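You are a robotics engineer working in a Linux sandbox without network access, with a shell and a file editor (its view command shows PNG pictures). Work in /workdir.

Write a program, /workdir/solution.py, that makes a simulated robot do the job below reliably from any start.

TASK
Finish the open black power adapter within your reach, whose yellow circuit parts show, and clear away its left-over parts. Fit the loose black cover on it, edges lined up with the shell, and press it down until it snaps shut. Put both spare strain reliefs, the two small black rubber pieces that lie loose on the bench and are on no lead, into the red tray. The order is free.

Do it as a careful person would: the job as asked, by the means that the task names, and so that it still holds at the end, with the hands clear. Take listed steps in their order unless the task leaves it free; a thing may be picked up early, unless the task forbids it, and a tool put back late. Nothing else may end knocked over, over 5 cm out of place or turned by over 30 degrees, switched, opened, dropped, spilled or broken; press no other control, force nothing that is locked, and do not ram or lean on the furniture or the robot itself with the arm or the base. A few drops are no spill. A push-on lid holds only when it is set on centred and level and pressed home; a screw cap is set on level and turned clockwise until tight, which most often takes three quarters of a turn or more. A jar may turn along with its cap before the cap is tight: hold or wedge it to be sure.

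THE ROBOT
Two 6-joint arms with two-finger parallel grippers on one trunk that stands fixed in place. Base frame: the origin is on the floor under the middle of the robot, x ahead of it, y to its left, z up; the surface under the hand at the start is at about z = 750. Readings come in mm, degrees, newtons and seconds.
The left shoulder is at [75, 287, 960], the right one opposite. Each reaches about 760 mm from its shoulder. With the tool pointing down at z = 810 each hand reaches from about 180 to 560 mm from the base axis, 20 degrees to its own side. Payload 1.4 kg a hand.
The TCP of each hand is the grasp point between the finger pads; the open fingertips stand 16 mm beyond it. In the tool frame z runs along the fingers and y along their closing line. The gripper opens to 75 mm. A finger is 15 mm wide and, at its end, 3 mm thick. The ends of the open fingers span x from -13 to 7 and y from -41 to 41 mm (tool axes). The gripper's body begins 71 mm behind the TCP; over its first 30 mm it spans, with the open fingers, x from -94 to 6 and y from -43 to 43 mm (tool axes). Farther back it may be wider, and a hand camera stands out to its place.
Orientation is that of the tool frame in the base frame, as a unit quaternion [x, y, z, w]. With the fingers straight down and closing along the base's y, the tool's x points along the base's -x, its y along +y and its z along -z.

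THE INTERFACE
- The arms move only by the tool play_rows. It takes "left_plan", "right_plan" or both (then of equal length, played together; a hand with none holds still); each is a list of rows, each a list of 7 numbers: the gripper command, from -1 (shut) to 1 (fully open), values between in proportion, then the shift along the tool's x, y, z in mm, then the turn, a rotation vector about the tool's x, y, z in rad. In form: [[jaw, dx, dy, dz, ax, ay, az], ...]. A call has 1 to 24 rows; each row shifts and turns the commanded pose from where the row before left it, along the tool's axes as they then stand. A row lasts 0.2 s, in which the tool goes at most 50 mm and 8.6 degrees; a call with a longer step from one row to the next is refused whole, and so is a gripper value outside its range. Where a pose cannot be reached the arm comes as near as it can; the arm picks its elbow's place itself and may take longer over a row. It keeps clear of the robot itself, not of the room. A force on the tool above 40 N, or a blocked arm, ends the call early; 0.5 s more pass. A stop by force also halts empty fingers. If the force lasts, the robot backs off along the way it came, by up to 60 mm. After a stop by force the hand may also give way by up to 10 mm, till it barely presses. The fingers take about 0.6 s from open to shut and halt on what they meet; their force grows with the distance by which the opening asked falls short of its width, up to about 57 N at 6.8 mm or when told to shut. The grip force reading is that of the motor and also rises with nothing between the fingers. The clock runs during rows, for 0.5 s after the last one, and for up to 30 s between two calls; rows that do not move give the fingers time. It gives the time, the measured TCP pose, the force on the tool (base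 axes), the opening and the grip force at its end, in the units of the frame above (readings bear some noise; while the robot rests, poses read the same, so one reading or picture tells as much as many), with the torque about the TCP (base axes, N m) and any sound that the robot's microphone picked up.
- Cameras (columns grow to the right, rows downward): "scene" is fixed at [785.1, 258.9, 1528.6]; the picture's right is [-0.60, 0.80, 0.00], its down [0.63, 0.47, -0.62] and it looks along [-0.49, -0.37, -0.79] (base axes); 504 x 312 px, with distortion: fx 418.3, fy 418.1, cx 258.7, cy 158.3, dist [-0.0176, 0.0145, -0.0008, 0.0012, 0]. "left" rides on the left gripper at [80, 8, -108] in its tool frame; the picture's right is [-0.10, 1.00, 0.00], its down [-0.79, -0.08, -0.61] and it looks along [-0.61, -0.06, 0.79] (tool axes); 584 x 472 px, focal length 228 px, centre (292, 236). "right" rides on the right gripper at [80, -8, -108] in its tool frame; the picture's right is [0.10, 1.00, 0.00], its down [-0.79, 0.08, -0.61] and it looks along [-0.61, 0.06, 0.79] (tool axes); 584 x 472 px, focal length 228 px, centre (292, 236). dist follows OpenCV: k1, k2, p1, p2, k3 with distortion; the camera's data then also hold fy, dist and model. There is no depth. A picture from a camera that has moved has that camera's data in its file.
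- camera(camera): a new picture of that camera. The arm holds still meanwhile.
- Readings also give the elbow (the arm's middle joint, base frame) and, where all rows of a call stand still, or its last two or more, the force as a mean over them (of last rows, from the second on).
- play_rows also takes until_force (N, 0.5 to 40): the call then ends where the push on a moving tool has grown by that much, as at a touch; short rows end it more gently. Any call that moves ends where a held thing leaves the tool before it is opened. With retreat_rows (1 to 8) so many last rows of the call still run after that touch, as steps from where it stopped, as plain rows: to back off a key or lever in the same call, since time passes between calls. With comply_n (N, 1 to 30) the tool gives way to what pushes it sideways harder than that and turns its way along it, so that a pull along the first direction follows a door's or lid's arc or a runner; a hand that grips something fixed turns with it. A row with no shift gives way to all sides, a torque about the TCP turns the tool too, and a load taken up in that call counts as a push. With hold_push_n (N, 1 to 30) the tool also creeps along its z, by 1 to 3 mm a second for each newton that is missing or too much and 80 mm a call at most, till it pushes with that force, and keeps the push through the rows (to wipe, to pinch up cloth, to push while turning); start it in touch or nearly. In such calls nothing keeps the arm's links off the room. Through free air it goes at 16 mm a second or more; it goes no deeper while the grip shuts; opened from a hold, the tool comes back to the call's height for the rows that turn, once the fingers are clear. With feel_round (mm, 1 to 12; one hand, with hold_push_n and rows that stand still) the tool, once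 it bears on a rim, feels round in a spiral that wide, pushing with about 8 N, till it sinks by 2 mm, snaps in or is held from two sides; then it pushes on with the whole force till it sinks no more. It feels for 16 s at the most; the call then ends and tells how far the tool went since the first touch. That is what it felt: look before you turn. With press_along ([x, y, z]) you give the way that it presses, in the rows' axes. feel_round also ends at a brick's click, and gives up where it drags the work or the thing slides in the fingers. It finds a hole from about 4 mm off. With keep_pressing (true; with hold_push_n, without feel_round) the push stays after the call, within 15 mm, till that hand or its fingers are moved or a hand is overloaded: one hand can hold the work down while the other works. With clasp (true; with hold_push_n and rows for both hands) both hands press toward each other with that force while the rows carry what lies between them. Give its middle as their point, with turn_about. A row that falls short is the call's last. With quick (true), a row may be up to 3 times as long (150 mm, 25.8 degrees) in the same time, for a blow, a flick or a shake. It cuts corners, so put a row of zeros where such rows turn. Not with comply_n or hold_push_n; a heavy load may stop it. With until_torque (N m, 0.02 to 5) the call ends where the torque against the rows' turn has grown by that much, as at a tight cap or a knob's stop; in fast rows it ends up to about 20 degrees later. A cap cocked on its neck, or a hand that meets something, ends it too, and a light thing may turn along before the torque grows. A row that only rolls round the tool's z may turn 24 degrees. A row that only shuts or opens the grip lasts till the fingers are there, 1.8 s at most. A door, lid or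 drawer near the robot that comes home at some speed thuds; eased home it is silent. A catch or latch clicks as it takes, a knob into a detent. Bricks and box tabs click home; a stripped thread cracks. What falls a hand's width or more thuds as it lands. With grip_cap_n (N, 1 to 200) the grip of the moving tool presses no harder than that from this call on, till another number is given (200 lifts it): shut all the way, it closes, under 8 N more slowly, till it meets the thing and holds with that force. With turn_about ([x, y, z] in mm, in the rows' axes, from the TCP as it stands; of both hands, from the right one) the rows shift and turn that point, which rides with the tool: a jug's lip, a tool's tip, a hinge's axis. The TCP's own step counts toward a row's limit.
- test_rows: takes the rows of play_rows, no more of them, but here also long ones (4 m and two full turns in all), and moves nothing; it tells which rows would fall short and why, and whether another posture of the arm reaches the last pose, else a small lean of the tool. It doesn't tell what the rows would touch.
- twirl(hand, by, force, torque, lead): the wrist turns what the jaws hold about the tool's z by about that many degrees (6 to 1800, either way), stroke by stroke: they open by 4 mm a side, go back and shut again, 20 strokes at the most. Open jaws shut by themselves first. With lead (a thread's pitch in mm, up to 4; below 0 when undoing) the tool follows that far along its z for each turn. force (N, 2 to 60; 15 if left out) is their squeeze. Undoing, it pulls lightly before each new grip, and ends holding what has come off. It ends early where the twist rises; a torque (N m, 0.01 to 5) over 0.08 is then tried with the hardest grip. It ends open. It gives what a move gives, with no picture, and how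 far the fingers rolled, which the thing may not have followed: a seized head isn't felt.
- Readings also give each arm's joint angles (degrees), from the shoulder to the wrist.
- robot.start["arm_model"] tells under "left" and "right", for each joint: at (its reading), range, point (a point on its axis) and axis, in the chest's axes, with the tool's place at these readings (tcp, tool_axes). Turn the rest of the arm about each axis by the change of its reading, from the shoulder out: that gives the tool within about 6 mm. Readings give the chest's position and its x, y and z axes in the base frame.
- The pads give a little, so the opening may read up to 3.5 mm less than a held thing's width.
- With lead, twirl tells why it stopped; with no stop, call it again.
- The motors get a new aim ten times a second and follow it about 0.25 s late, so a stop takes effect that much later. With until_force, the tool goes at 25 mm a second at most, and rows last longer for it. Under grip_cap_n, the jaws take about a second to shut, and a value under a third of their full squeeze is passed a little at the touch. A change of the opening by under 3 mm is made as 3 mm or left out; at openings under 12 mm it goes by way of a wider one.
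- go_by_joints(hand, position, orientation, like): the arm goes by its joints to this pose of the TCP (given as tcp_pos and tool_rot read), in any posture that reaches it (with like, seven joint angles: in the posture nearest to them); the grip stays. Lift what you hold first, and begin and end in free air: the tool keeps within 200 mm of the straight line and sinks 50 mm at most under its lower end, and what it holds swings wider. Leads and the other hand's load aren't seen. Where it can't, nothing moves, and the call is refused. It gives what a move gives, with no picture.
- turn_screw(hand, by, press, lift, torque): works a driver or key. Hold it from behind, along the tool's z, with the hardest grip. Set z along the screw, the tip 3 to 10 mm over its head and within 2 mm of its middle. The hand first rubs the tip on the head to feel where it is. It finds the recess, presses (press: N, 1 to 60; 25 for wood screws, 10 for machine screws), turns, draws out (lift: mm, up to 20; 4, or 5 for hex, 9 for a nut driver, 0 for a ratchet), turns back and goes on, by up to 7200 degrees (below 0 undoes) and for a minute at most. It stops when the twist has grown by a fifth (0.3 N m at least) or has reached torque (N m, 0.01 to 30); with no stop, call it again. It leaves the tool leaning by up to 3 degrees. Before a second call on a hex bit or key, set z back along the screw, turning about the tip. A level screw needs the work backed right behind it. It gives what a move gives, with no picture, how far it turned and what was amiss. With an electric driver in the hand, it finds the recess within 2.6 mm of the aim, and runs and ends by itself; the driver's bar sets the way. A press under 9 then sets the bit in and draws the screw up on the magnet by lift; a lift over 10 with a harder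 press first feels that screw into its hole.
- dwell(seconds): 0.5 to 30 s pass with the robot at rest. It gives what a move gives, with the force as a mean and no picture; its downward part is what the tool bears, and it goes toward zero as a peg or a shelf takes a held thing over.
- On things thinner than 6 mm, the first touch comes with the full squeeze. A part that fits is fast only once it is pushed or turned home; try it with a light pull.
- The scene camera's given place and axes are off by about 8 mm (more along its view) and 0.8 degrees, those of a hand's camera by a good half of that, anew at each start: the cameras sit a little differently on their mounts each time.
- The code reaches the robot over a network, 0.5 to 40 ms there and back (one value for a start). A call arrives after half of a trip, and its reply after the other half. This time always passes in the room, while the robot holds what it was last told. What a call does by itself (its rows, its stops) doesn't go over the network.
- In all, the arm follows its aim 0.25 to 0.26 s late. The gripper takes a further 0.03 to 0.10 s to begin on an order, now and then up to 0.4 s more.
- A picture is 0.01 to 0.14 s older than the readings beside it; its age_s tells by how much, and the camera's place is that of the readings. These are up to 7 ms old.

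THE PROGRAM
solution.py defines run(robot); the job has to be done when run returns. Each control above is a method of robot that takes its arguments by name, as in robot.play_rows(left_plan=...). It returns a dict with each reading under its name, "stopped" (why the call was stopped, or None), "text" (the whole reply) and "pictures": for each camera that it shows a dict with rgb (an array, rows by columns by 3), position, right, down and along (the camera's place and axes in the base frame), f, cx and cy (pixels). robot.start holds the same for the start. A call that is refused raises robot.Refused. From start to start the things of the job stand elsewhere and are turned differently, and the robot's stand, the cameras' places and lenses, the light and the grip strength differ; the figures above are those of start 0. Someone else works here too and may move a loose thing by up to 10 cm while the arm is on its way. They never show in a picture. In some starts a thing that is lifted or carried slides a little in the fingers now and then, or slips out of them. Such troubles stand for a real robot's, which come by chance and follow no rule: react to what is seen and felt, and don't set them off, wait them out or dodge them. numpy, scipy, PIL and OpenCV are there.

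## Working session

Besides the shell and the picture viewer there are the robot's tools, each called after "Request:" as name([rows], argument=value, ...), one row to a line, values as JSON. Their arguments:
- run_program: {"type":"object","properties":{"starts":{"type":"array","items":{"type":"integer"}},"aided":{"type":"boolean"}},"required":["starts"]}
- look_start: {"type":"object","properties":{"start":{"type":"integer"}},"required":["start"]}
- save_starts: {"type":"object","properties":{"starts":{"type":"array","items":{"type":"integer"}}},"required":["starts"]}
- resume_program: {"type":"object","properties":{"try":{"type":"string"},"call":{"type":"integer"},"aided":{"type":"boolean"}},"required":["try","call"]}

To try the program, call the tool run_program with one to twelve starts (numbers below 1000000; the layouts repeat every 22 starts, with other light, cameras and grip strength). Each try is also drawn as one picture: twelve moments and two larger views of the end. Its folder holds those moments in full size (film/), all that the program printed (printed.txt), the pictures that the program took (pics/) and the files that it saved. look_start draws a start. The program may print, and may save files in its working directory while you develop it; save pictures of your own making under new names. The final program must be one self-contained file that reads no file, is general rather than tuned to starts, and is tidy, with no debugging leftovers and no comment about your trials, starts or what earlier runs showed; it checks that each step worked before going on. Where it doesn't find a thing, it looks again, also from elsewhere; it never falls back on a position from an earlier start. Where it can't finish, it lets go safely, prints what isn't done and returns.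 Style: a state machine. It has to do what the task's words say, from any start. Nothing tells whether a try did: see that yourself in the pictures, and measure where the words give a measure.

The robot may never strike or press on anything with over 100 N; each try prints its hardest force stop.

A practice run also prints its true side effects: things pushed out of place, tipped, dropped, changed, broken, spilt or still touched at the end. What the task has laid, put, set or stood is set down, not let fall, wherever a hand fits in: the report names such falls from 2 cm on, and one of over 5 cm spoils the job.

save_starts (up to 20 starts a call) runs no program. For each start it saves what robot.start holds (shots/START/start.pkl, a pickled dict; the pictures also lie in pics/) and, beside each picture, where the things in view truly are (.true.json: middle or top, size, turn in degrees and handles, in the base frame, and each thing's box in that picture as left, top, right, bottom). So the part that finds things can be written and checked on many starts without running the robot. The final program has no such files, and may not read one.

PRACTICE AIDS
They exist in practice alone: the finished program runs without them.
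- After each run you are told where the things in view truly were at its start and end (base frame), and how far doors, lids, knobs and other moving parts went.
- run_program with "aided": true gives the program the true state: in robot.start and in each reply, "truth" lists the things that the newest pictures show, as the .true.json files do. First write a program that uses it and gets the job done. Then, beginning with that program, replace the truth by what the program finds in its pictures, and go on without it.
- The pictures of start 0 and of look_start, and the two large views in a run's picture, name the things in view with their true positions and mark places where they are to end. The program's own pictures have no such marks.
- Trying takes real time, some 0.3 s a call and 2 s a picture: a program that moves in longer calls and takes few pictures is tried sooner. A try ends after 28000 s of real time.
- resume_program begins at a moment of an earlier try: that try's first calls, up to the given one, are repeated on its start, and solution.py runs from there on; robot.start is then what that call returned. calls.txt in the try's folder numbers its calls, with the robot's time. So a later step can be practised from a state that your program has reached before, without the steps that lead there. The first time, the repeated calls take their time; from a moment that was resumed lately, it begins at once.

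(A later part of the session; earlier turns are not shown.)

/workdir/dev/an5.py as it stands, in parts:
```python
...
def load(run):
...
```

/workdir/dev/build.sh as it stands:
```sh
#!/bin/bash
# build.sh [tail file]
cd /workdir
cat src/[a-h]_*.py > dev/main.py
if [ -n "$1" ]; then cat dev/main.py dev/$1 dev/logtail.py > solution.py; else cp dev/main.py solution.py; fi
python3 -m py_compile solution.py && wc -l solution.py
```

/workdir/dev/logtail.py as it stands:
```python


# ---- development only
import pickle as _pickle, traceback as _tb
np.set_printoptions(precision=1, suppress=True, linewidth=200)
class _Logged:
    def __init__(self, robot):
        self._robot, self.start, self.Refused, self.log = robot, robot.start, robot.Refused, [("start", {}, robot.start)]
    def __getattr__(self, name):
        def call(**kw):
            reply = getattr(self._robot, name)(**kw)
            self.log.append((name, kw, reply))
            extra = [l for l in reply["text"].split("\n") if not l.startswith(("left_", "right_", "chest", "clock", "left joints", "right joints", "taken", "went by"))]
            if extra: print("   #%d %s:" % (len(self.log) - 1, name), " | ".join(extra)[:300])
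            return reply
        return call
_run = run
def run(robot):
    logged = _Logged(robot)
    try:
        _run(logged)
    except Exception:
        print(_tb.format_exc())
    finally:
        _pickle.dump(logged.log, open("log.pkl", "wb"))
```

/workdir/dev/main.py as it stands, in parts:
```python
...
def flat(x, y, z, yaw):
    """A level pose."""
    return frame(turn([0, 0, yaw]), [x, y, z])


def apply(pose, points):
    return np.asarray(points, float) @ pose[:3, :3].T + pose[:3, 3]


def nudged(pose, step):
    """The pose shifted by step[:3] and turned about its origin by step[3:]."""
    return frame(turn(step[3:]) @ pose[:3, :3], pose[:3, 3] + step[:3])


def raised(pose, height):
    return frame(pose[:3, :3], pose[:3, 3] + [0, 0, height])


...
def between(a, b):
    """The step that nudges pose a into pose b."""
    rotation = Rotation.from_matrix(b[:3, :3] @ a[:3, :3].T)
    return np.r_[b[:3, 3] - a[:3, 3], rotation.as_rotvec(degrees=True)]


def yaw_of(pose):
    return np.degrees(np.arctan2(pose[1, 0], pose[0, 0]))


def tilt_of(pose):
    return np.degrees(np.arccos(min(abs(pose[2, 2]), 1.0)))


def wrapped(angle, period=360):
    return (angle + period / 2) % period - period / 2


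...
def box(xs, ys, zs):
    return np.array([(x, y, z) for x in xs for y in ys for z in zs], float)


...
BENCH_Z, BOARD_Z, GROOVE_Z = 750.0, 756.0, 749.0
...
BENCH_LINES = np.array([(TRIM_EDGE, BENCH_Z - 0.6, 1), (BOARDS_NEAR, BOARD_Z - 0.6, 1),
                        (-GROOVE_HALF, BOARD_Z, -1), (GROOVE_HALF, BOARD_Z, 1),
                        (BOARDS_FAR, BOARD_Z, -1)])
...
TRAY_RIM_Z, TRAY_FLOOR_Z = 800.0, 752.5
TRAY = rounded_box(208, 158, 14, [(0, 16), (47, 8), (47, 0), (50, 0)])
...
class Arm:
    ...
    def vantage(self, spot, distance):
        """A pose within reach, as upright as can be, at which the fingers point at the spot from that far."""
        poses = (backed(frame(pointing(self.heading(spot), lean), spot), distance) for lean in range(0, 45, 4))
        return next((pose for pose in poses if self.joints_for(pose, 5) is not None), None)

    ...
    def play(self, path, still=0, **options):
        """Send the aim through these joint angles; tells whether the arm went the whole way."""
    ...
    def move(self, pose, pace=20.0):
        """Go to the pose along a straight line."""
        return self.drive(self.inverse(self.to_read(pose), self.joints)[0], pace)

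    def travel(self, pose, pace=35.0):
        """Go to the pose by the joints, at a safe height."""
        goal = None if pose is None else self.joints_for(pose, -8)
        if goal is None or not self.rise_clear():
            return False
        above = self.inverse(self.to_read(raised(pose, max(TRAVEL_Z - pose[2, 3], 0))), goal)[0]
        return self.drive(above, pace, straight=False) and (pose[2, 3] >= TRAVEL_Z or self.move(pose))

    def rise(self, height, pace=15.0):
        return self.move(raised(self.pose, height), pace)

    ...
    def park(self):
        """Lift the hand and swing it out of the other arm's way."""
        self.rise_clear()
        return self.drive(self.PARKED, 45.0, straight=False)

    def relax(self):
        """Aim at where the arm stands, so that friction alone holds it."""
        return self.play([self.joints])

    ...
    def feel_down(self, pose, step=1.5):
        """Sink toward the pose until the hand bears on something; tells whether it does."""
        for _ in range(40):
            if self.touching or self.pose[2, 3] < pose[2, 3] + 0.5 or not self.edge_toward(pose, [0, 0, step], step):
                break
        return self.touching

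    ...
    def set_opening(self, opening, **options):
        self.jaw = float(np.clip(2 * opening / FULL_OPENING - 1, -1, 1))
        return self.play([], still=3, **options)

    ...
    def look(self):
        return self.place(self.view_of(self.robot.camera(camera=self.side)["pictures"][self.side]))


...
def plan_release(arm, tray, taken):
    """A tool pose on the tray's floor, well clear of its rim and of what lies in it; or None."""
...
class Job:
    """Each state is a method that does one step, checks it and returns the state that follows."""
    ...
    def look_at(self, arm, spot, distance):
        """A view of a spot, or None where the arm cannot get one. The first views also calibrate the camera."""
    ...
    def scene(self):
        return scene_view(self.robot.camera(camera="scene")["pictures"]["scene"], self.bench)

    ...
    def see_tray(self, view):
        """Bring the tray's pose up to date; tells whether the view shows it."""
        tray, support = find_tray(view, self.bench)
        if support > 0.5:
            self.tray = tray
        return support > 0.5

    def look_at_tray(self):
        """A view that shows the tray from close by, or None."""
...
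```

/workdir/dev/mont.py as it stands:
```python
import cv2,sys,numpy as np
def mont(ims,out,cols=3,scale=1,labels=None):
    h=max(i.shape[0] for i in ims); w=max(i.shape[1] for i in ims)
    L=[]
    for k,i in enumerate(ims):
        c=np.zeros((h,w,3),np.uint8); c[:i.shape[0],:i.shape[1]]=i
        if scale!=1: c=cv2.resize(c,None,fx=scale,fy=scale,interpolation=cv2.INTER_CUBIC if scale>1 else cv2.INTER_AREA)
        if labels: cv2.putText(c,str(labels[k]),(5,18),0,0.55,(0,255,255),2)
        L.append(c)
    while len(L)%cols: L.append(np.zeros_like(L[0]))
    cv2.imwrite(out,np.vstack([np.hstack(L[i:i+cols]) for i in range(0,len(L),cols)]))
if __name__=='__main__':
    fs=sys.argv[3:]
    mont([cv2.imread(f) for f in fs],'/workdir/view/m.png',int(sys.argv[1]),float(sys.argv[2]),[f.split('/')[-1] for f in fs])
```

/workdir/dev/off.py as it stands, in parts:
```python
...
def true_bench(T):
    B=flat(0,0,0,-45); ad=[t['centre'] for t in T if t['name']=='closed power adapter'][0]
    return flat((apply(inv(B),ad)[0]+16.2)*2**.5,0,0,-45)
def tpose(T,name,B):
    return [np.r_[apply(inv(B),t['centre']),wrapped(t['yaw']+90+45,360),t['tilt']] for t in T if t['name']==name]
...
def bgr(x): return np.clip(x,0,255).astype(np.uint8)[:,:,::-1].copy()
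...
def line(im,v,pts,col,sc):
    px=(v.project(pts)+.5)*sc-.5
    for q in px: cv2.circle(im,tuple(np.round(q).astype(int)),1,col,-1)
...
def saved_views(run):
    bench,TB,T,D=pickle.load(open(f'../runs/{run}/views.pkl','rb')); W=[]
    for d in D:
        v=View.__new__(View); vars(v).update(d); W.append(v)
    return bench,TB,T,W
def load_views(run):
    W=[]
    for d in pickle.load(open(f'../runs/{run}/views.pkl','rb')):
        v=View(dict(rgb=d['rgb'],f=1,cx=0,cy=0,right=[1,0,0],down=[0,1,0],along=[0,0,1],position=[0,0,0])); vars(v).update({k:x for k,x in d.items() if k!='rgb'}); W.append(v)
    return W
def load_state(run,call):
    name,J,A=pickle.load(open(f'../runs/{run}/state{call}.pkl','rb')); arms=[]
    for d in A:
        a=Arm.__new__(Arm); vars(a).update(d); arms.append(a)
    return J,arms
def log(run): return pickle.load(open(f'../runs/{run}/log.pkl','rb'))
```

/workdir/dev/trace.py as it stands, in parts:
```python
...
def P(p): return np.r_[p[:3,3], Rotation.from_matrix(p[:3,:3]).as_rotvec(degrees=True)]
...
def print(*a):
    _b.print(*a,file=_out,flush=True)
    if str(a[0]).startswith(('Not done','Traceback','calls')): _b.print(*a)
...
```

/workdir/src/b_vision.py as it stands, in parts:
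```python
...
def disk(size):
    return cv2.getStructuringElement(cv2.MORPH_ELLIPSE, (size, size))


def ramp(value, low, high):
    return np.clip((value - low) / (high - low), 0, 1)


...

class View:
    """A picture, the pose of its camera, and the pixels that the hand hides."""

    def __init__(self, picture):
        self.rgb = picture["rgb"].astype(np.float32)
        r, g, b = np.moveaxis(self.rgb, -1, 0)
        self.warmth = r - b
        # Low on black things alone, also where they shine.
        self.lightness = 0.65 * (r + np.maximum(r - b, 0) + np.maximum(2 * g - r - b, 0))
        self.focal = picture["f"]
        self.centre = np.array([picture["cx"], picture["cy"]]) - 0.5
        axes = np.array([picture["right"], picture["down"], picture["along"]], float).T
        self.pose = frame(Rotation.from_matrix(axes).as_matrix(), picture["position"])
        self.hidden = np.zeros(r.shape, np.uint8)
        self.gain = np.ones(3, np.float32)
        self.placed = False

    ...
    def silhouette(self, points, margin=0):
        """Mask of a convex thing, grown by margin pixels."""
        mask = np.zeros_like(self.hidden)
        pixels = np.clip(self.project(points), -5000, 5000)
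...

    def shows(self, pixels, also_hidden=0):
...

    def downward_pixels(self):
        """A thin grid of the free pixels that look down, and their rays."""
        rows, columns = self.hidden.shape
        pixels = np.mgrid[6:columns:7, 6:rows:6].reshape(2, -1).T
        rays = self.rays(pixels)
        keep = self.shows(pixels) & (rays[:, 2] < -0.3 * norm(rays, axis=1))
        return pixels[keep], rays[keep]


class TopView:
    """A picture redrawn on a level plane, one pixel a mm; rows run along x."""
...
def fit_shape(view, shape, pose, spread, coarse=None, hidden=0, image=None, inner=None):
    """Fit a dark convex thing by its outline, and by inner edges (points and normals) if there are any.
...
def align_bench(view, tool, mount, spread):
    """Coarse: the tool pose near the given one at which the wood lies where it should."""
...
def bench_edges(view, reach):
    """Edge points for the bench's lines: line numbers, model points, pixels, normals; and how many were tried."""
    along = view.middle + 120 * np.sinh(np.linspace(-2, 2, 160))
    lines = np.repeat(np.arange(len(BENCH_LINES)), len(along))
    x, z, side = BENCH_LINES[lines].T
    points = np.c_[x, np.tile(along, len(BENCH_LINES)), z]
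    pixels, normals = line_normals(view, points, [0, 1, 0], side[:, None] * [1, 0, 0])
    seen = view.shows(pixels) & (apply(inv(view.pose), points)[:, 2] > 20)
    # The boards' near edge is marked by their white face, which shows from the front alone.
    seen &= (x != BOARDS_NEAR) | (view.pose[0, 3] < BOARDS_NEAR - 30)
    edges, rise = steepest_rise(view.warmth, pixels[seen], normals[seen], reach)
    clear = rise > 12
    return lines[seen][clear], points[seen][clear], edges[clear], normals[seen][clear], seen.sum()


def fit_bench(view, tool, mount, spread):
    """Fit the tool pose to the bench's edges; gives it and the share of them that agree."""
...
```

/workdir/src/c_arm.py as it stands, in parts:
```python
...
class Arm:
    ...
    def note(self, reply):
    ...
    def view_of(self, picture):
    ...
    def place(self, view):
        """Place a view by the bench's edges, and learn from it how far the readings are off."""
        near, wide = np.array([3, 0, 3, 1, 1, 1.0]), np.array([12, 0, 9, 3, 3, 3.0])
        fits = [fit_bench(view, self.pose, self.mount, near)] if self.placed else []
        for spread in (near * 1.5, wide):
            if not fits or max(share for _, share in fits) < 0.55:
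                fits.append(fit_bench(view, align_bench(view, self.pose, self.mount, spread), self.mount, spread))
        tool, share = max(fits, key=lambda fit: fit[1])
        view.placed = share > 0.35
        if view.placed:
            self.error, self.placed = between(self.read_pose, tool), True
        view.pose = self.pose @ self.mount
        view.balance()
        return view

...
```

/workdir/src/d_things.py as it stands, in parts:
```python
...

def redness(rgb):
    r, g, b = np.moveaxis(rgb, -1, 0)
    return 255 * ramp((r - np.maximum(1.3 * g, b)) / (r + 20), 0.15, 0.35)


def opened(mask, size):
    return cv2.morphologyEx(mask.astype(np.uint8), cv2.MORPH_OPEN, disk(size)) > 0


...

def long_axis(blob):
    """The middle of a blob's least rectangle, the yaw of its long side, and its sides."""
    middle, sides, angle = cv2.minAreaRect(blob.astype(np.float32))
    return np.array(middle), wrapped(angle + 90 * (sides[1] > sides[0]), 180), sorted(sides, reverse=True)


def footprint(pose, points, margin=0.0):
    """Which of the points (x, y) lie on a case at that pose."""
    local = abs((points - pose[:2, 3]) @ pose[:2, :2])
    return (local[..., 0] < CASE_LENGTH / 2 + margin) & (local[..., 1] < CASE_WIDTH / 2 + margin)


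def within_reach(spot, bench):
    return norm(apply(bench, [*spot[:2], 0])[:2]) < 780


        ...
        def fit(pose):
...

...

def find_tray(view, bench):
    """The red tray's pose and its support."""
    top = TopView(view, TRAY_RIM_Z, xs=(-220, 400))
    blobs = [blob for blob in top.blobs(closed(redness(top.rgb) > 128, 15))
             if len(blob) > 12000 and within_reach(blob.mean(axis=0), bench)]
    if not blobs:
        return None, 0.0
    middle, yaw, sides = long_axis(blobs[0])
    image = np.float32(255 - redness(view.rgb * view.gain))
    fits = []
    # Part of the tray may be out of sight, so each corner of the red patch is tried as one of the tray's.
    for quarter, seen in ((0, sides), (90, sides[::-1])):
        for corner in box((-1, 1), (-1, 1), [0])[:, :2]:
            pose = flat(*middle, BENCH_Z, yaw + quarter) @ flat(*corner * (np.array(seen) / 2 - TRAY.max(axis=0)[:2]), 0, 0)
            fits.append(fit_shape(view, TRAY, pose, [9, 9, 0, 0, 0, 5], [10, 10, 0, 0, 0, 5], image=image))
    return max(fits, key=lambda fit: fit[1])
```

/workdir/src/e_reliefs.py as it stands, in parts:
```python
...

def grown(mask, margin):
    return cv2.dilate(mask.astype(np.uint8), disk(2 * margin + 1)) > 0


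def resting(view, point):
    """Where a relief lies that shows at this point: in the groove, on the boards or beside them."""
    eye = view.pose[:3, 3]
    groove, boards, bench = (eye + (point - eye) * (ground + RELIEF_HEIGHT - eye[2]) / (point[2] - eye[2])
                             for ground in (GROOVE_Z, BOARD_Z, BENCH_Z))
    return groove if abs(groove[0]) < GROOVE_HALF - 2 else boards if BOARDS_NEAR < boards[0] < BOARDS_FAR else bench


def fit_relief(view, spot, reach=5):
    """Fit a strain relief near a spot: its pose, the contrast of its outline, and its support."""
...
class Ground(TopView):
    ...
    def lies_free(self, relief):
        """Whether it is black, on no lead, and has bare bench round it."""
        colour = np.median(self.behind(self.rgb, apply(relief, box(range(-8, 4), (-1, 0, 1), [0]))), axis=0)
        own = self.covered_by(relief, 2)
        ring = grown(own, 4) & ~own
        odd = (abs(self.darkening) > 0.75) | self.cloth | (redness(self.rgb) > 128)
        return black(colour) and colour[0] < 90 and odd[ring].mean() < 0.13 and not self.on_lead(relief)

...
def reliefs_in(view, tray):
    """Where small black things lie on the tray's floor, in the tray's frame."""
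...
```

```bash
cd /workdir; python3 - <<'E'
import re
p='src/b_vision.py'; s=open(p).read()
s=s.replace('''class View:
    """A picture, the pose of its camera, and the pixels that the hand hides."""
''','''def redness(rgb):
    r, g, b = np.moveaxis(rgb, -1, 0)
    return ramp((r - np.maximum(1.3 * g, b)) / (r + 20), 0.15, 0.35)


class View:
    """A picture, the pose of its camera, and the pixels that the hand hides."""
''')
s=s.replace('''        self.hidden = np.zeros(r.shape, np.uint8)
''','''        self.hidden = np.zeros(r.shape, np.uint8)
        self.near_tray = grown(opened(redness(self.rgb) > 0.5, 7), 7)
''')
s=s.replace('''def ramp(value, low, high):''','''def grown(mask, margin):
    return cv2.dilate(mask.astype(np.uint8), disk(2 * margin + 1)) > 0


def opened(mask, size):
    return cv2.morphologyEx(mask.astype(np.uint8), cv2.MORPH_OPEN, disk(size)) > 0


def closed(mask, size):
    return cv2.morphologyEx(mask.astype(np.uint8), cv2.MORPH_CLOSE, disk(size)) > 0


def ramp(value, low, high):''')
s=s.replace("keep = self.shows(pixels) & (rays","keep = self.shows(pixels, self.near_tray) & (rays")
s=s.replace("seen = view.shows(pixels) & (apply(inv(view.pose)","seen = view.shows(pixels, view.near_tray) & (apply(inv(view.pose)")
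open(p,'w').write(s)
p='src/d_things.py'; s=open(p).read()
a=s.index('def redness'); b=s.index('def long_axis')
s=s[:a]+s[b:]
a=s.index('def footprint'); b=s.index('def within_reach')
s=s[:a]+s[b:]
a=s.index('def find_tray')
s=s[:a]+'''def find_tray(view, bench):
    """The red tray's pose, and how well its silhouette matches the red patch."""
    top = TopView(view, TRAY_RIM_Z, xs=(-220, 400))
    blobs = [blob for blob in top.blobs(closed(redness(top.rgb) > 0.5, 15))
             if len(blob) > 12000 and within_reach(blob.mean(axis=0), bench)]
    if not blobs:
        return None, 0.0
    middle, yaw, sides = long_axis(blobs[0])
    red = redness(view.rgb * view.gain)
    fits = []
    # Part of the tray may be out of sight, so each corner of the red patch is tried as one of the tray's.
    for quarter, seen in ((0, sides), (90, sides[::-1])):
        for corner in box((-1, 1), (-1, 1), [0]) * (np.r_[seen, 0] / 2 - TRAY.max(axis=0)):
            tray, _ = fit_shape(view, TRAY, flat(*middle, BENCH_Z, yaw + quarter) @ flat(*corner, 0),
                                [9, 9, 0, 0, 0, 5], [10, 10, 0, 0, 0, 5], image=np.float32(255 - 255 * red))
            inside, around = (view.silhouette(apply(tray, TRAY), margin) > view.hidden for margin in (0, 30))
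            fits.append((tray, np.sum(inside & (red > 0.5)) / (np.sum(inside | around & (red > 0.5)) + 1)))
    return max(fits, key=lambda fit: fit[1])
'''
open(p,'w').write(s)
p='src/e_reliefs.py'; s=open(p).read()
a=s.index('def grown'); b=s.index('def resting')
s=s[:a]+s[b:]
s=s.replace('redness(self.rgb) > 128','redness(self.rgb) > 0.5').replace('redness(top.rgb) > 128','redness(top.rgb) > 0.5')
open(p,'w').write(s)
p='src/c_arm.py'; s=open(p).read()
s=s.replace('''        tool, share = max(fits, key=lambda fit: fit[1])
''','''        doubt = 0.04 * self.placed       # the error's angles change little from pose to pose
        tool, share = max(fits, key=lambda fit: fit[1] - doubt * norm(between(self.pose, fit[0])[3:]))
''')
open(p,'w').write(s)
E
dev/build.sh trace.py; cd dev; cat > t29.py <<'E'
from off import *
for run in ('032_start12','032_start15','032_start37','032_start7','032_start20'):
    bench,TB,T,W=saved_views(run); p,s=find_tray(W[9],bench); print(P(p),round(s,2),tpose(T,'red reject tray',TB))
J,A=load_state('033_start0',1412); a=A[1]; L=log('033_start0')
for v in load_views('033_start0')[-9:]:
    a.note([r for n,k,r in L[:v.call] if n!='camera'][-1]); w=a.place(a.view_of(L[v.call][2]['pictures']['right']))
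    if v.call==1421: a.mount=nudged(a.nominal_mount,np.array([-3.5,-1.5,-3.8,0,0,0])); a.calibrated=True
    t0=time.time(); p,s=find_tray(w,J['bench']); print(v.call,w.placed,a.error,p is not None and (P(p)[[0,1,5]],round(s,2),reliefs_in(w,p)))
S=pickle.load(open('starts.pkl','rb'))
for s in range(0,40,3):
    B,T,W=S[s]; p,sup=find_tray(W[2],B); print(s,p is not None and P(p)[:2]-tpose(T,'red reject tray',B)[0][:2],round(sup,2),end=';')
E
OMP_NUM_THREADS=1 python3 t29.py
```

```text
1511 solution.py
[170.   15.6 750.    0.    0.  -83.5] 0.99 [array([171.2,  12.8, 775. ,   7. ,   0. ])]
[149.  -32.1 750.    0.    0.  -89.4] 0.95 [array([ 149.3,  -43.1,  775. , -179. ,    0. ])]
[156.8 -41.9 750.    0.    0.  -87.7] 0.98 [array([ 149.3,  -43.1,  775. , -179. ,    0. ])]
[ 145.8 -112.7  750.     0.     0.   -88. ] 0.98 [array([ 146.4, -118. ,  775. ,    2. ,    0. ])]
[171.2 -14.  750.    0.    0.  -88.9] 0.99 [array([171.9,  -6.3, 775. ,   1. ,   0. ])]
1416 True [ 0.2  0.   3.  -4.   2.3  2.3] (array([156.4, -37. , -90.1]), np.float64(0.95), [])
1419 True [12.   0.   9.6 -3.1  1.3  2.3] (array([160.7, -59.1, -89.6]), np.float64(0.96), [])
1421 True [16.1  0.  -1.4 -4.7  0.7  2.5] (array([163.7, -43.5,  90.3]), np.float64(0.97), [array([68.8, 60.5])])
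1423 True [ 8.4  0.  -1.4 -4.7  2.   2.4] (array([159.6, -42.9,  89.5]), np.float64(0.95), [array([-54.5,  60.2]), array([-82.3,  57.7])])
1427 True [10.9  0.  -2.  -4.7  1.7  2.2] (array([161. , -44.8,  89.5]), np.float64(0.98), [])
1429 True [11.8  0.  -1.8 -4.6  1.7  2.2] False
1453 True [ 1.3  0.  -3.2 -4.   2.3  2.9] (array([156.8, -41.6, -89.9]), np.float64(0.97), [array([-71.9,  10.5])])
1456 True [-2.4  0.  -4.3 -3.3  2.7  2.7] (array([156.3, -38.9, -90. ]), np.float64(0.99), [array([-31.7,  17.2])])
1473 True [ 8.8  0.  -1.4  0.9  2.7  2.7] (array([155.4, -54.5, -89.9]), np.float64(0.88), [array([20.4, -5.4])])
0 [ -1.2 -14.1] 0.96;3 [ -6.3 -14.4] 0.95;6 [-0.8 -4.8] 0.96;9 [ 7.2 12.4] 0.94;12 [ -1.  -11.8] 0.95;15 [-9.2 -7.3] 0.97;18 [-12.7  -3.3] 0.93;21 [ 7.2 -3.1] 0.96;24 [-14.9  -7.7] 0.95;27 [7.1 0. ] 0.95;30 [-5.8  6.1] 0.84;33 [-2.5 14.8] 0.96;36 [ 31.9 -16.1] 0.95;39 [-15.6   7.6] 0.95;
```

```bash
cd /workdir/dev; cat > t31.py <<'E'
from off import *
J,A=load_state('033_start0',1470); a=A[1]; L=log('033_start0')
ims=[]
c=1473
a.note([r for n,k,r in L[:c] if n!='camera'][-1]); print(a.error)
v=a.view_of(L[c][2]['pictures']['right'])
near, wide = np.array([3, 0, 3, 1, 1, 1.0]), np.array([12, 0, 9, 3, 3, 3.0])
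fits=[fit_bench(v,a.pose,a.mount,near)]+[fit_bench(v, align_bench(v, a.pose, a.mount, spread), a.mount, spread) for spread in (near*1.5,wide)]
for tool,s in fits:
    print(between(a.read_pose,tool),s); v.pose=tool@a.mount
    im=bgr(v.rgb)
    for x,z,s in BENCH_LINES: line(im,v,box([x],range(-600,400,12),[z]),(255,0,255),1)
    ims.append(im[:,250:])
mont(ims,'../view/m.png',3,1.4)
for i in range(1456,1475):
    n,k,r=L[i]
    if n!='camera': print(i,r['right_tcp_pos'],r['right_joint angles'],r['right_ft_force'],r['stopped'])
E
python3 t31.py
```

```text
[-1.1  0.  -2.7 -3.6  2.8  2.9]
[9.2 0.  0.  0.8 2.6 2.8] 0.7875816993464052
[9.  0.  5.5 1.  1.8 2.6] 0.7943037974683544
[ 8.7  0.  17.5  1.   0.3  2.6] 0.8960244648318043
1457 [567.4, -151.2, 842.7] [16.5, 65.4, 0.0, 34.7, 65.6, 91.4, 3.0] [-10.6, -4.5, -1.2] None
1458 [565.7, -153.1, 776.4] [16.4, 68.3, 0.0, 44.0, 54.5, 91.3, 2.9] [10.1, 2.6, 0.6] None
1459 [571.2, -151.9, 783.2] [16.3, 68.1, 0.0, 42.9, 54.7, 91.3, 2.8] [-2.1, 0.5, 0.6] None
1460 [569.3, -152.5, 777.9] [16.3, 68.4, 0.0, 43.6, 54.1, 91.3, 2.9] [3.2, 1.4, 1.3] None
1461 [569.8, -152.7, 776.0] [16.3, 68.3, 0.0, 44.1, 53.5, 91.2, 2.9] [8.2, 3.3, 0.8] None
1462 [569.7, -152.8, 775.7] [16.3, 68.3, 0.0, 44.2, 53.4, 91.2, 2.8] [5.3, 2.2, 2.2] None
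1463 [569.4, -152.9, 775.5] [16.3, 68.2, 0.0, 44.4, 53.3, 91.2, 2.9] [-3.6, -0.7, 0.9] None
1464 [569.7, -153.2, 775.4] [16.2, 68.2, 0.0, 44.4, 53.3, 91.2, 2.8] [-1.9, -0.4, 1.8] None
1465 [570.0, -153.1, 775.3] [16.2, 68.4, 0.0, 44.2, 53.4, 91.2, 2.8] [-9.5, -2.1, 2.1] None
1466 [570.3, -152.9, 775.5] [16.2, 68.5, 0.0, 43.8, 53.5, 91.2, 2.8] [3.6, 1.0, 3.0] None
1467 [570.5, -152.9, 775.3] [16.2, 68.6, 0.0, 43.8, 53.5, 91.2, 2.8] [8.6, 3.1, 4.0] None
1468 [569.9, -153.1, 776.0] [16.2, 68.3, 0.0, 44.1, 53.5, 91.2, 2.8] [-5.6, -1.1, 1.2] None
1469 [570.8, -152.5, 776.2] [16.2, 68.4, 0.0, 43.9, 53.4, 91.2, 2.8] [4.0, 1.7, 0.7] None
1470 [574.5, -151.5, 860.4] [16.2, 66.6, 0.0, 28.4, 69.1, 91.1, 2.8] [-11.5, -3.8, -1.9] None
1471 [570.9, -152.3, 853.5] [16.2, 67.0, 0.0, 29.0, 69.2, 91.2, 2.8] [-7.5, -1.7, -1.4] None
1472 [549.3, -152.6, 893.9] [17.0, 56.1, 0.0, 40.8, 67.7, 91.5, 2.8] [14.2, 3.6, 2.9] None
1474 [551.8, -151.8, 892.5] [17.0, 56.1, 0.0, 41.2, 66.7, 91.5, 2.8] [11.1, 3.6, 1.7] None
```

View /workdir/view/m.png

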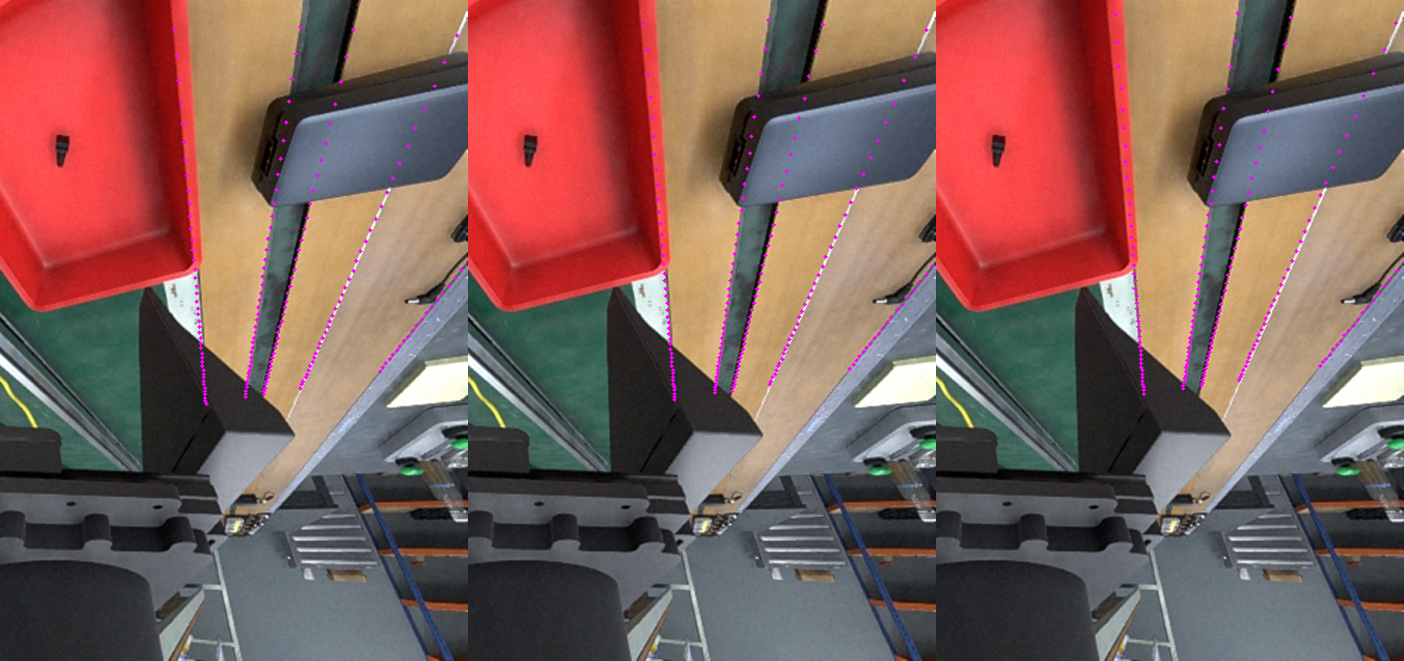

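```bash
cd /workdir/dev; cat > t32.py <<'E'
from off import *
J,A=load_state('033_start0',1470); a=A[1]; L=log('033_start0')
T=L[0][2]['truth']; B=J['bench']; TB=true_bench(T); tp=tpose(T,'red reject tray',TB)[0]; print(tp, P(inv(TB)@B))
true=flat(tp[0],tp[1],750,90)
for c in (1416,1419,1421,1423,1427,1453,1456,1473):
    a.note([r for n,k,r in L[:c] if n!='camera'][-1])
    v=a.place(a.view_of(L[c][2]['pictures']['right']))
    tray,s=find_tray(v,B); img=np.float32(255-255*redness(v.rgb*v.gain))
    for k in range(3): tray,s=fit_shape(v,TRAY,tray,[9,9,15,3,3,5],[3,3,8,1,1,1],image=img)
    if abs(wrapped(yaw_of(tray)-90))>90: tray=tray@flat(0,0,0,180)
    tool=true@inv(tray)@a.pose
    print(c,a.joints,a.error,between(a.read_pose,tool),round(s,2),L[c][2]['pictures']['right'].get('age_s'))
E
python3 t32.py; grep -n "^14[5-7]" ../runs/033_start0/calls.txt | cut -c1-200 | tail -12
```

```text
[157.7 -51.6 775.    0.    0. ] [ 0.1  0.1  0.   0.   0.  -1. ]
1416 [16.3 58.5 38.  71.3 90.8  2.7] [-2.7  0.  -4.8 -4.   2.7  2.3] [ -1.5 -14.9 -10.8  -4.3   3.1   2.4] 0.88 0.022
1419 [40.6 34.6 78.1 62.5 92.2  3.3] [11.5  0.   5.7 -3.1  1.6  2.3] [ -6.7  12.2 -15.6  -4.2  -3.6   0.5] 0.83 0.03
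1421 [42.5 50.2 54.1 60.4 92.2  3.8] [14.7  0.  -5.7 -4.9  0.7  2.5] [  22.2 -105.4   40.3    4.4    9.    12.6] 0.67 0.043
1423 [36.3 31.  90.3 53.7 90.2  4.5] [ 8.4  0.  -1.4 -4.7  2.   2.4] [ -7.9  -8.7 -11.8  -5.2  -1.5   1.9] 0.84 0.041
1427 [ 40.   35.4  91.8  47.8  91.8 -30.7] [10.8  0.  -2.  -4.7  1.7  2.2] [ 12.6 -10.1 -10.1  -2.2   2.3   3.6] 0.72 0.024
1453 [18.2 54.  45.9 64.  90.4  3.2] [ 1.3  0.  -3.3 -4.   2.3  2.9] [ 4.6 -9.5 -5.7 -4.1  4.   2.9] 0.96 0.043
1456 [16.3 64.9 35.8 66.1 90.9  2.9] [-2.5  0.  -4.3 -3.3  2.7  2.7] [  0.5 -12.3  -4.4  -3.8   4.2   2.8] 0.97 0.032
1473 [17.  56.1 40.8 67.7 91.5  2.8] [ 8.7  0.  -1.4  0.9  2.7  2.7] [12.5  2.2 18.8  0.8  1.3  2.6] 0.96 0.04
1464:1464 1125.0 s play_rows
1465:1465 1125.7 s play_rows
1466:1466 1126.5 s play_rows
1467:1467 1127.2 s play_rows
1468:1468 1127.9 s play_rows
1469:1469 1129.2 s play_rows
1470:1470 1131.0 s play_rows
1471:1471 1132.5 s play_rows
1472:1472 1133.9 s play_rows
1473:1473 1133.9 s camera
1474:1474 1135.6 s play_rows
1475:1475 1138.1 s play_rows
```

```bash
cd /workdir/dev; cat > t33.py <<'E'
from off import *
run=sys.argv[1]; side=sys.argv[2]
L=log(run); J,A=load_state(run,0); a=A[side=='right']
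prev=None
for v in load_views(run):
    if v.side!=side: continue
    a.note([r for n,k,r in L[:v.call] if n!='camera'][-1])
    e=between(a.read_pose,v.tool)
    if prev is None or abs(e-prev).max()>1.0: print(v.call,a.joints,e,P(v.tool)[:3],'%.0f'%v.opening)
    prev=e
E
python3 t33.py 033_start0 left | head -70
```

```text
4 [31.  49.4 55.2 75.6 89.8  0.8] [-1.2  0.  -1.1 -0.   0.4 -1. ] [-107.6    2.3  886.7] 75
6 [20.7 60.4 35.2 71.7 90.2  1.1] [ 1.4  0.  -0.3 -0.3  0.7 -1. ] [-58.1 110.4 881.8] 75
8 [41.5 57.4 40.6 77.9 90.2  0.9] [-2.5  0.  -1.4  0.2  1.5 -0.9] [-57.3 -70.7 883.2] 75
12 [32.8 56.8 50.2 65.5 88.5 -9.5] [-2.2  0.   0.5  0.   1.3 -0.8] [-54.4   5.5 846.7] 75
66 [ 23.4  62.5  44.2  54.8  82.5 -20.2] [-1.5  0.  -1.5 -0.2  1.6 -0.8] [-17.4  95.8 826. ] 75
75 [ 23.6  63.9  52.5  44.5  82.9 -20.4] [-1.6  0.   0.1 -0.2  1.4 -0.9] [-17.5  94.8 779.4] 57
77 [ 23.7  61.9  45.7  53.5  83.  -20.4] [-1.2  0.  -1.4 -0.3  1.5 -0.9] [-16.2  94.4 825. ] 57
79 [33.8 50.9 66.5 42.5 86.6 -9. ] [-3.2  0.  -1.5  0.   1.4 -1.1] [-22.7  -1.8 824.2] 57
183 [ 34.4  51.9  64.6  43.9  86.  -12.3] [-2.6  0.  -0.8  0.   1.3 -1. ] [-18.8  -5.9 825.2] 57
393 [ 34.9  50.7  67.7  41.2  85.6 -16.1] [-3.8  0.  -2.5  0.1  1.6 -0.9] [-20.7  -8.9 820.3] 57
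395 [ 34.6  52.5  63.4  45.5  85.  -15.8] [-2.4  0.  -1.3  0.2  1.3 -1.2] [-19.4  -8.3 824.3] 57
498 [ 34.9  50.4  68.8  40.   85.8 -15.8] [-3.6  0.  -2.   0.   1.5 -0.9] [-20.5  -8.4 819.2] 57
500 [ 34.6  52.5  63.   45.6  85.3 -14.6] [-2.4  0.  -1.2  0.2  1.3 -1.1] [-18.1  -8.  826.8] 57
704 [ 34.9  50.9  64.1  46.4  84.3 -17.6] [-3.1  0.  -2.2  0.1  1.4 -1. ] [-22.9 -11.9 833.3] 70
872 [ 37.1  59.1  51.7  56.6  89.9 -17. ] [-2.9  0.  -2.3  0.1  1.3 -0.9] [-22.8 -15.5 818.5] 58
1144 [ 36.7  61.6  47.   61.5  88.9 -18.2] [-2.1  0.  -0.9  0.2  1.2 -1.1] [-26.5 -15.3 819.5] 58
```

```bash
cd /workdir/dev; cat > x16.py <<'E'

def P(p): return np.r_[p[:3,3], Rotation.from_matrix(p[:3,:3]).as_rotvec(degrees=True)]
def run(robot):
    job=Job(robot); a=job.right; job.left.park(); job.see_tray(job.scene())
    for spot in ((-60,-130),(-60,0),(-60,-260)):
        job.look_at(a,spot,140); print('cal',a.joints,a.error,a.calibrated)
    job.look_at_tray(); true=job.tray
    def show(tag):
        v=a.look(); tray,s=find_tray(v,job.bench); img=np.float32(255-255*redness(v.rgb*v.gain))
        for k in range(3): tray,s=fit_shape(v,TRAY,tray,[9,9,15,3,3,5],[3,3,8,1,1,1],image=img)
        if abs(wrapped(yaw_of(tray)-yaw_of(true)))>90: tray=tray@flat(0,0,0,180)
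        print(tag,a.joints,a.error,between(a.read_pose,true@inv(tray)@a.pose),round(s,2))
    show('first'); V=a.vantage([*true[:2,3],BOARD_Z],140)
    pose=plan_release(a,true,[]); print(tilt_of(pose))
    a.travel(raised(pose,75)); show('over')
    a.travel(V); show('back, no touch')
    a.travel(raised(pose,75)); show('over')
    a.set_opening(10); a.move(raised(pose,14),12); print(apply(a.pose,[6,0,16])); print(a.feel_down(raised(pose,-6)),apply(a.pose,[6,0,16])); a.relax(); a.rise(70); a.set_opening(75); show('risen')
    a.travel(V); show('back')
    robot.dwell(seconds=3); a.play([],still=2); show('dwelt')
    a.rise(-20); show('down')
    a.rise(20); show('up')
    a.travel(a.vantage([-60,-130,BOARD_Z],140)); a.travel(V); show('again')
E
./build.sh x16.py
```

```text
1456 solution.py
```

Request:
run_program(starts=[0], aided=true)

```text
start 0: the program ran to its end; ended at 82 s after 59 calls; force stops 5, the hardest at 40 N; side effects: none; picture: runs/034_start0/film.png
truly, at the start (base frame, mm): closed power adapter middle [489.0, 14.0, 772.0], turned -133.0 degrees; spare strain relief middle [321.0, 74.0, 754.0], turned -130.0 degrees; red reject tray middle [573.0, -148.0, 775.0], turned -135.0 degrees; spare strain relief middle [376.0, -85.0, 760.0], turned 163.0 degrees; white rag middle [220.0, -131.0, 762.0], its own corners [[306.0, -111.0, 760.0], [252.0, -137.0, 753.0], [191.0, -226.0, 758.0], [138.0, -41.0, 742.0]], 49% lying open; strain relief middle [435.0, 41.0, 773.0], turned -133.0 degrees; output lead middle [420.0, 99.0, 756.0]; white rag middle [366.0, -364.0, 764.0], its own corners [[446.0, -328.0, 755.0], [387.0, -353.0, 751.0], [265.0, -423.0, 753.0], [365.0, -242.0, 751.0]], 40% lying open; coiled lead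 middle [471.0, 180.0, 755.0], turned 47.0 degrees; plug lead middle [496.0, 226.0, 752.0]; adapter cover middle [559.0, 78.0, 765.0], turned -135.0 degrees; barrel plug middle [547.0, 260.0, 755.0], turned -135.0 degrees
truly, at the end (base frame, mm): closed power adapter middle [489.0, 14.0, 772.0], turned -133.0 degrees; spare strain relief middle [321.0, 74.0, 754.0], turned -130.0 degrees; red reject tray middle [573.0, -148.0, 775.0], turned -135.0 degrees; spare strain relief middle [376.0, -85.0, 760.0], turned 163.0 degrees; aluminium profile middle [707.0, -240.0, 770.0], turned -133.0 degrees; strain relief middle [435.0, 41.0, 773.0], turned -133.0 degrees; adapter cover middle [559.0, 78.0, 765.0], turned -135.0 degrees; white rag middle [366.0, -364.0, 764.0], its own corners [[446.0, -328.0, 755.0], [387.0, -353.0, 751.0], [265.0, -423.0, 753.0], [365.0, -242.0, 751.0]], 40% lying open; plug lead middle [496.0, 226.0, 752.0]; coiled lead middle [471.0, 180.0, 755.0], turned 47.0 degrees; output lead middle [420.0, 99.0, 756.0]; white rag middle [220.0, -131.0, 762.0], its own corners [[306.0, -111.0, 760.0], [252.0, -137.0, 753.0], [191.0, -226.0, 758.0], [138.0, -41.0, 742.0]], 49% lying open; desk fan middle [449.0, 649.0, 879.0], turned 130.0 degrees; yellow earth lead middle [959.0, -38.0, 880.0]
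truly, parts that move: desk fan vanes turns from 0 (shut) to 180 (open) degrees: -0 at the start, -0 to -0 on the way, -0 at the end; desk fan speed dial turns from 0 (shut) to 120 (open) degrees: 0 at the start, 0 to 0 on the way, 0 at the end
st at 40 N
   #33 play_rows: stops so far: 1, the hardest at 40 N
   #34 play_rows: stops so far: 1, the hardest at 40 N
   #35 play_rows: stops so far: 1, the hardest at 40 N
   #36 play_rows: stops so far: 1, the hardest at 40 N
   #37 play_rows: stops so far: 1, the hardest at 40 N
   #38 play_rows: stops so far: 1, the hardest at 40 N
   #39 play_rows: stops so far: 1, the hardest at 40 N
   #40 play_rows: stops so far: 1, the hardest at 40 N
   #41 play_rows: stops so far: 1, the hardest at 40 N
   #42 play_rows: stops so far: 1, the hardest at 40 N
   #43 play_rows: stops so far: 1, the hardest at 40 N
True [157.1 -56.2 756.5]
   #44 play_rows: stops so far: 1, the hardest at 40 N
   #45 play_rows: stops so far: 1, the hardest at 40 N
   #46 play_rows: stops so far: 2, the hardest at 40 N | stopped in row 1 (right hand): the force on the tool passed its limit at 40 N (the readings are from after the stop); the commanded pose is now the measured one
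risen [17.4 70.6 26.3 70.4 92.4  2.9] [ 5.8  0.  -2.  -1.7  2.7  2.5] [ 19.8 -23.5  -3.1  -8.1  -5.1  91.8] 0.73
   #48 play_rows: stops so far: 3, the hardest at 40 N | stopped in row 4 (right hand): the force on the tool passed its limit at 40 N (the readings are from after the stop); the commanded pose is now the measured one
back [17.4 72.7 29.2 70.  92.4  2.9] [ 5.8  0.  -2.  -1.7  2.7  2.5] [ -6.5  -8.5 -11.7  -3.2  -1.3   2. ] 0.92
   #50 dwell: stops so far: 3, the hardest at 40 N
   #51 play_rows: stops so far: 3, the hardest at 40 N
dwelt [17.4 72.7 28.8 71.2 92.4  2.9] [ 5.8  0.  -2.  -1.7  2.7  2.5] [ -6.5  -8.  -11.2  -3.4  -1.2   2. ] 0.91
   #53 play_rows: stops so far: 3, the hardest at 40 N
down [17.3 71.8 35.5 66.2 92.3  2.9] [ 5.8  0.  -2.  -1.7  2.7  2.5] [-1.2  3.3 -2.1 -1.9 -2.3  2.3] 0.93
   #55 play_rows: stops so far: 3, the hardest at 40 N
up [17.2 69.2 31.7 71.2 92.2  2.9] [-4.6  0.  -3.2 -2.8  2.3  2. ] [ -7.1  -4.4 -11.4  -3.6  -1.8   2.1] 0.93
   #57 play_rows: stops so far: 4, the hardest at 40 N | stopped in row 4 (right hand): the force on the tool passed its limit at 40 N (the readings are from after the stop); the commanded pose is now the measured one
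   #58 play_rows: stops so far: 5, the hardest at 40 N | stopped in row 4 (right hand): the force on the tool passed its limit at 40 N (the readings are from after the stop); the commanded pose is now the measured one
again [17.4 73.2 29.8 70.1 92.2  2.9] [-4.6  0.  -3.2 -2.8  2.3  2. ] [-4.4 -5.2 -9.  -2.2 -1.5  2. ] 0.92
```

```bash
cd /workdir; grep -v "play_rows: stops so far: [0-9], the hardest at 40 N$" runs/034_start0/printed.txt | cut -c1-260 | head -24; cd dev; python3 - <<'E'
from off import *
L=log('034_start0')
for i,(n,k,r) in enumerate(L):
    if n!='camera' and 12<i<50: print(i,len(k.get('right_plan',[])),r['right_tcp_pos'],r['right_joint angles'],r['right_ft_force'],r['right_wrist_torque'],bool(r['stopped']))
E
```

```text
cal [40.8 35.9 77.8 63.  92.1  3.3] [11.4  0.   3.1 -4.6  1.6  2.3] False
cal [42.6 60.  34.1 73.6 92.3  3.8] [ 15.7   0.  -10.6  -6.8   1.2   2.5] False
cal [ 40.5   3.4 116.7  52.6  90.9   5.3] [ 8.6  0.   1.9 -5.1  1.5  2.5] True
first [16.2 54.5 44.4 68.7 89.3  2.8] [ 0.1  0.  -3.4 -3.4  2.8  2.5] [-0.1  1.9 -5.7 -3.4  2.8  2.5] 0.9
9.999999999999975
over [16.4 66.6 32.7 68.  91.5  2.4] [ 0.1  0.  -3.4 -3.4  2.8  2.5] [-12.  -14.8 -28.4  -6.7   0.3   1.9] 0.93
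back, no touch [17.5 55.3 42.7 66.8 91.8  2.6] [ 5.8  0.  -2.  -1.7  2.7  2.5] [ 7.9  8.8  5.4 -1.8  2.7  2.5] 0.97
over [17.5 70.5 27.  71.6 92.5  3.3] [ 5.8  0.  -2.  -1.7  2.7  2.5] [-10.4 -15.9 -24.6  -5.6  -0.7   2. ] 0.92
   #21 play_rows: stops so far: 1, the hardest at 40 N | stopped in row 1 (right hand): the force on the tool passed its limit at 40 N (the readings are from after the stop); the commanded pose is now the measured one
[158.1 -54.8 771.8]
True [157.1 -56.2 756.5]
   #46 play_rows: stops so far: 2, the hardest at 40 N | stopped in row 1 (right hand): the force on the tool passed its limit at 40 N (the readings are from after the stop); the commanded pose is now the measured one
risen [17.4 70.6 26.3 70.4 92.4  2.9] [ 5.8  0.  -2.  -1.7  2.7  2.5] [ 19.8 -23.5  -3.1  -8.1  -5.1  91.8] 0.73
   #48 play_rows: stops so far: 3, the hardest at 40 N | stopped in row 4 (right hand): the force on the tool passed its limit at 40 N (the readings are from after the stop); the commanded pose is now the measured one
back [17.4 72.7 29.2 70.  92.4  2.9] [ 5.8  0.  -2.  -1.7  2.7  2.5] [ -6.5  -8.5 -11.7  -3.2  -1.3   2. ] 0.92
   #50 dwell: stops so far: 3, the hardest at 40 N
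dwelt [17.4 72.7 28.8 71.2 92.4  2.9] [ 5.8  0.  -2.  -1.7  2.7  2.5] [ -6.5  -8.  -11.2  -3.4  -1.2   2. ] 0.91
down [17.3 71.8 35.5 66.2 92.3  2.9] [ 5.8  0.  -2.  -1.7  2.7  2.5] [-1.2  3.3 -2.1 -1.9 -2.3  2.3] 0.93
up [17.2 69.2 31.7 71.2 92.2  2.9] [-4.6  0.  -3.2 -2.8  2.3  2. ] [ -7.1  -4.4 -11.4  -3.6  -1.8   2.1] 0.93
   #57 play_rows: stops so far: 4, the hardest at 40 N | stopped in row 4 (right hand): the force on the tool passed its limit at 40 N (the readings are from after the stop); the commanded pose is now the measured one
   #58 play_rows: stops so far: 5, the hardest at 40 N | stopped in row 4 (right hand): the force on the tool passed its limit at 40 N (the readings are from after the stop); the commanded pose is now the measured one
again [17.4 73.2 29.8 70.1 92.2  2.9] [-4.6  0.  -3.2 -2.8  2.3  2. ] [-4.4 -5.2 -9.  -2.2 -1.5  2. ] 0.92
13 1 [563.1, -154.5, 840.0] [16.4, 66.7, 0.0, 32.7, 68.0, 91.5, 2.4] [14.3, 4.5, -0.7] [0.02, 0.05, 0.03] False
15 2 [572.5, -151.4, 871.4] [16.4, 67.8, 0.0, 23.5, 72.9, 91.3, 2.2] [-8.5, -3.2, 0.1] [0.07, -0.28, -0.02] False
16 5 [546.2, -150.6, 891.8] [17.4, 55.3, 0.0, 42.7, 66.8, 91.8, 2.6] [13.1, 3.1, 1.8] [0.02, 0.06, 0.02] False
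18 6 [573.7, -146.1, 835.4] [17.2, 72.7, 0.0, 21.9, 71.6, 92.5, 3.4] [-9.1, -2.5, -2.1] [0.25, -0.96, 0.0] False
19 2 [559.1, -147.7, 831.2] [17.5, 70.5, 0.0, 27.0, 71.6, 92.5, 3.3] [2.3, 0.4, -2.8] [0.07, -0.18, 0.02] False
21 3 [553.5, -149.8, 823.5] [17.4, 69.6, 0.0, 30.6, 70.2, 92.4, 3.2] [13.9, 3.7, -0.3] [-0.01, 0.04, 0.04] True
22 3 [567.3, -146.8, 790.7] [17.3, 68.9, 0.0, 39.4, 58.4, 92.4, 3.2] [12.1, 4.6, 0.2] [-0.04, 0.08, 0.02] False
23 1 [566.7, -147.0, 793.6] [17.3, 67.7, 0.0, 41.3, 57.4, 92.4, 3.2] [11.3, 3.4, -0.3] [-0.06, 0.05, -0.02] False
24 1 [562.5, -147.5, 789.6] [17.4, 67.0, 0.0, 43.6, 56.3, 92.4, 3.2] [15.1, 4.5, -2.4] [-0.03, 0.0, 0.01] False
25 1 [564.1, -148.4, 790.5] [17.3, 66.8, 0.0, 43.7, 56.1, 92.4, 3.2] [-3.8, -1.1, -0.9] [0.03, -0.01, 0.01] False
26 1 [569.6, -145.6, 798.7] [17.4, 67.0, 0.0, 41.6, 56.9, 92.5, 3.2] [-13.6, -3.5, 0.1] [0.02, -0.07, -0.04] False
27 1 [562.4, -147.8, 786.9] [17.4, 67.4, 0.0, 43.3, 56.4, 92.4, 3.2] [8.3, 2.3, -0.4] [-0.03, 0.08, -0.02] False
28 1 [563.7, -147.5, 788.3] [17.3, 67.3, 0.0, 43.2, 56.3, 92.4, 3.2] [-0.4, -0.4, 0.8] [-0.05, 0.07, -0.02] False
29 1 [565.9, -147.2, 790.3] [17.3, 67.2, 0.0, 42.9, 56.2, 92.4, 3.2] [-6.3, -2.0, -0.8] [0.01, -0.03, -0.04] False
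30 1 [566.7, -147.3, 791.2] [17.2, 67.9, 0.0, 41.4, 57.2, 92.3, 3.2] [-13.6, -3.8, 0.9] [-0.03, -0.06, 0.04] False
31 1 [561.2, -148.0, 780.0] [17.3, 68.4, 0.0, 42.9, 56.4, 92.3, 3.3] [12.7, 4.9, -1.3] [-0.05, 0.05, 0.02] False
32 1 [565.1, -147.7, 785.0] [17.2, 68.1, 0.0, 42.3, 56.4, 92.3, 3.2] [-14.5, -4.7, 0.9] [-0.01, -0.07, -0.04] False
33 1 [566.9, -147.2, 787.2] [17.3, 68.2, 0.0, 41.8, 56.5, 92.3, 3.2] [-1.4, 0.0, 0.4] [-0.03, -0.01, -0.01] False
34 1 [561.5, -148.7, 776.2] [17.2, 68.5, 0.0, 43.6, 55.5, 92.3, 3.2] [10.2, 3.0, -0.7] [0.0, 0.03, 0.0] False
35 1 [562.1, -148.5, 777.0] [17.3, 68.3, 0.0, 43.8, 55.3, 92.3, 3.2] [-4.4, -1.7, -1.7] [-0.04, 0.02, -0.03] False
36 1 [570.0, -146.1, 785.9] [17.3, 68.6, 0.0, 41.1, 56.1, 92.3, 3.0] [-11.5, -2.9, 0.9] [0.01, -0.05, -0.02] False
37 1 [567.4, -146.0, 782.7] [17.4, 68.8, 0.0, 41.5, 56.2, 92.3, 3.0] [6.3, 1.6, -0.2] [-0.01, 0.05, 0.01] False
38 1 [564.7, -146.7, 776.0] [17.4, 68.7, 0.0, 43.3, 54.9, 92.3, 3.0] [9.3, 3.2, 0.9] [0.01, 0.11, -0.03] False
39 1 [563.0, -147.5, 776.5] [17.4, 68.4, 0.0, 43.8, 55.0, 92.4, 3.0] [-9.5, -2.9, 0.5] [0.03, -0.03, 0.01] False
40 1 [564.9, -147.3, 776.8] [17.3, 68.5, 0.0, 43.4, 54.9, 92.4, 3.0] [-8.7, -1.9, 0.4] [0.06, -0.01, 0.01] False
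41 1 [565.2, -147.1, 776.7] [17.4, 68.6, 0.0, 43.2, 55.0, 92.4, 3.0] [-4.0, -1.0, 1.4] [0.01, 0.02, 0.01] False
42 1 [565.8, -147.4, 775.8] [17.3, 68.7, 0.0, 43.3, 54.7, 92.4, 3.0] [11.0, 2.9, 1.0] [0.0, 0.1, -0.01] False
43 1 [565.6, -147.1, 775.4] [17.3, 68.7, 0.0, 43.3, 54.7, 92.4, 3.0] [7.1, 2.4, 3.6] [0.04, 0.04, -0.02] False
44 1 [571.3, -145.3, 789.4] [17.3, 68.1, 0.0, 41.4, 55.8, 92.4, 3.0] [-6.5, -2.6, -0.9] [-0.05, 0.0, -0.05] False
45 6 [570.0, -144.9, 842.5] [17.4, 71.5, 0.0, 22.6, 72.3, 92.4, 2.9] [-32.1, -11.2, -8.4] [0.18, -0.46, -0.03] False
46 3 [566.5, -146.4, 833.1] [17.4, 70.7, 0.0, 26.3, 70.3, 92.4, 2.9] [-14.8, -4.9, -5.8] [0.03, -0.1, 0.03] True
48 6 [552.7, -150.8, 802.9] [17.4, 72.7, 0.0, 29.2, 70.0, 92.4, 2.9] [8.1, 2.6, -1.6] [0.04, -0.08, 0.02] True
```

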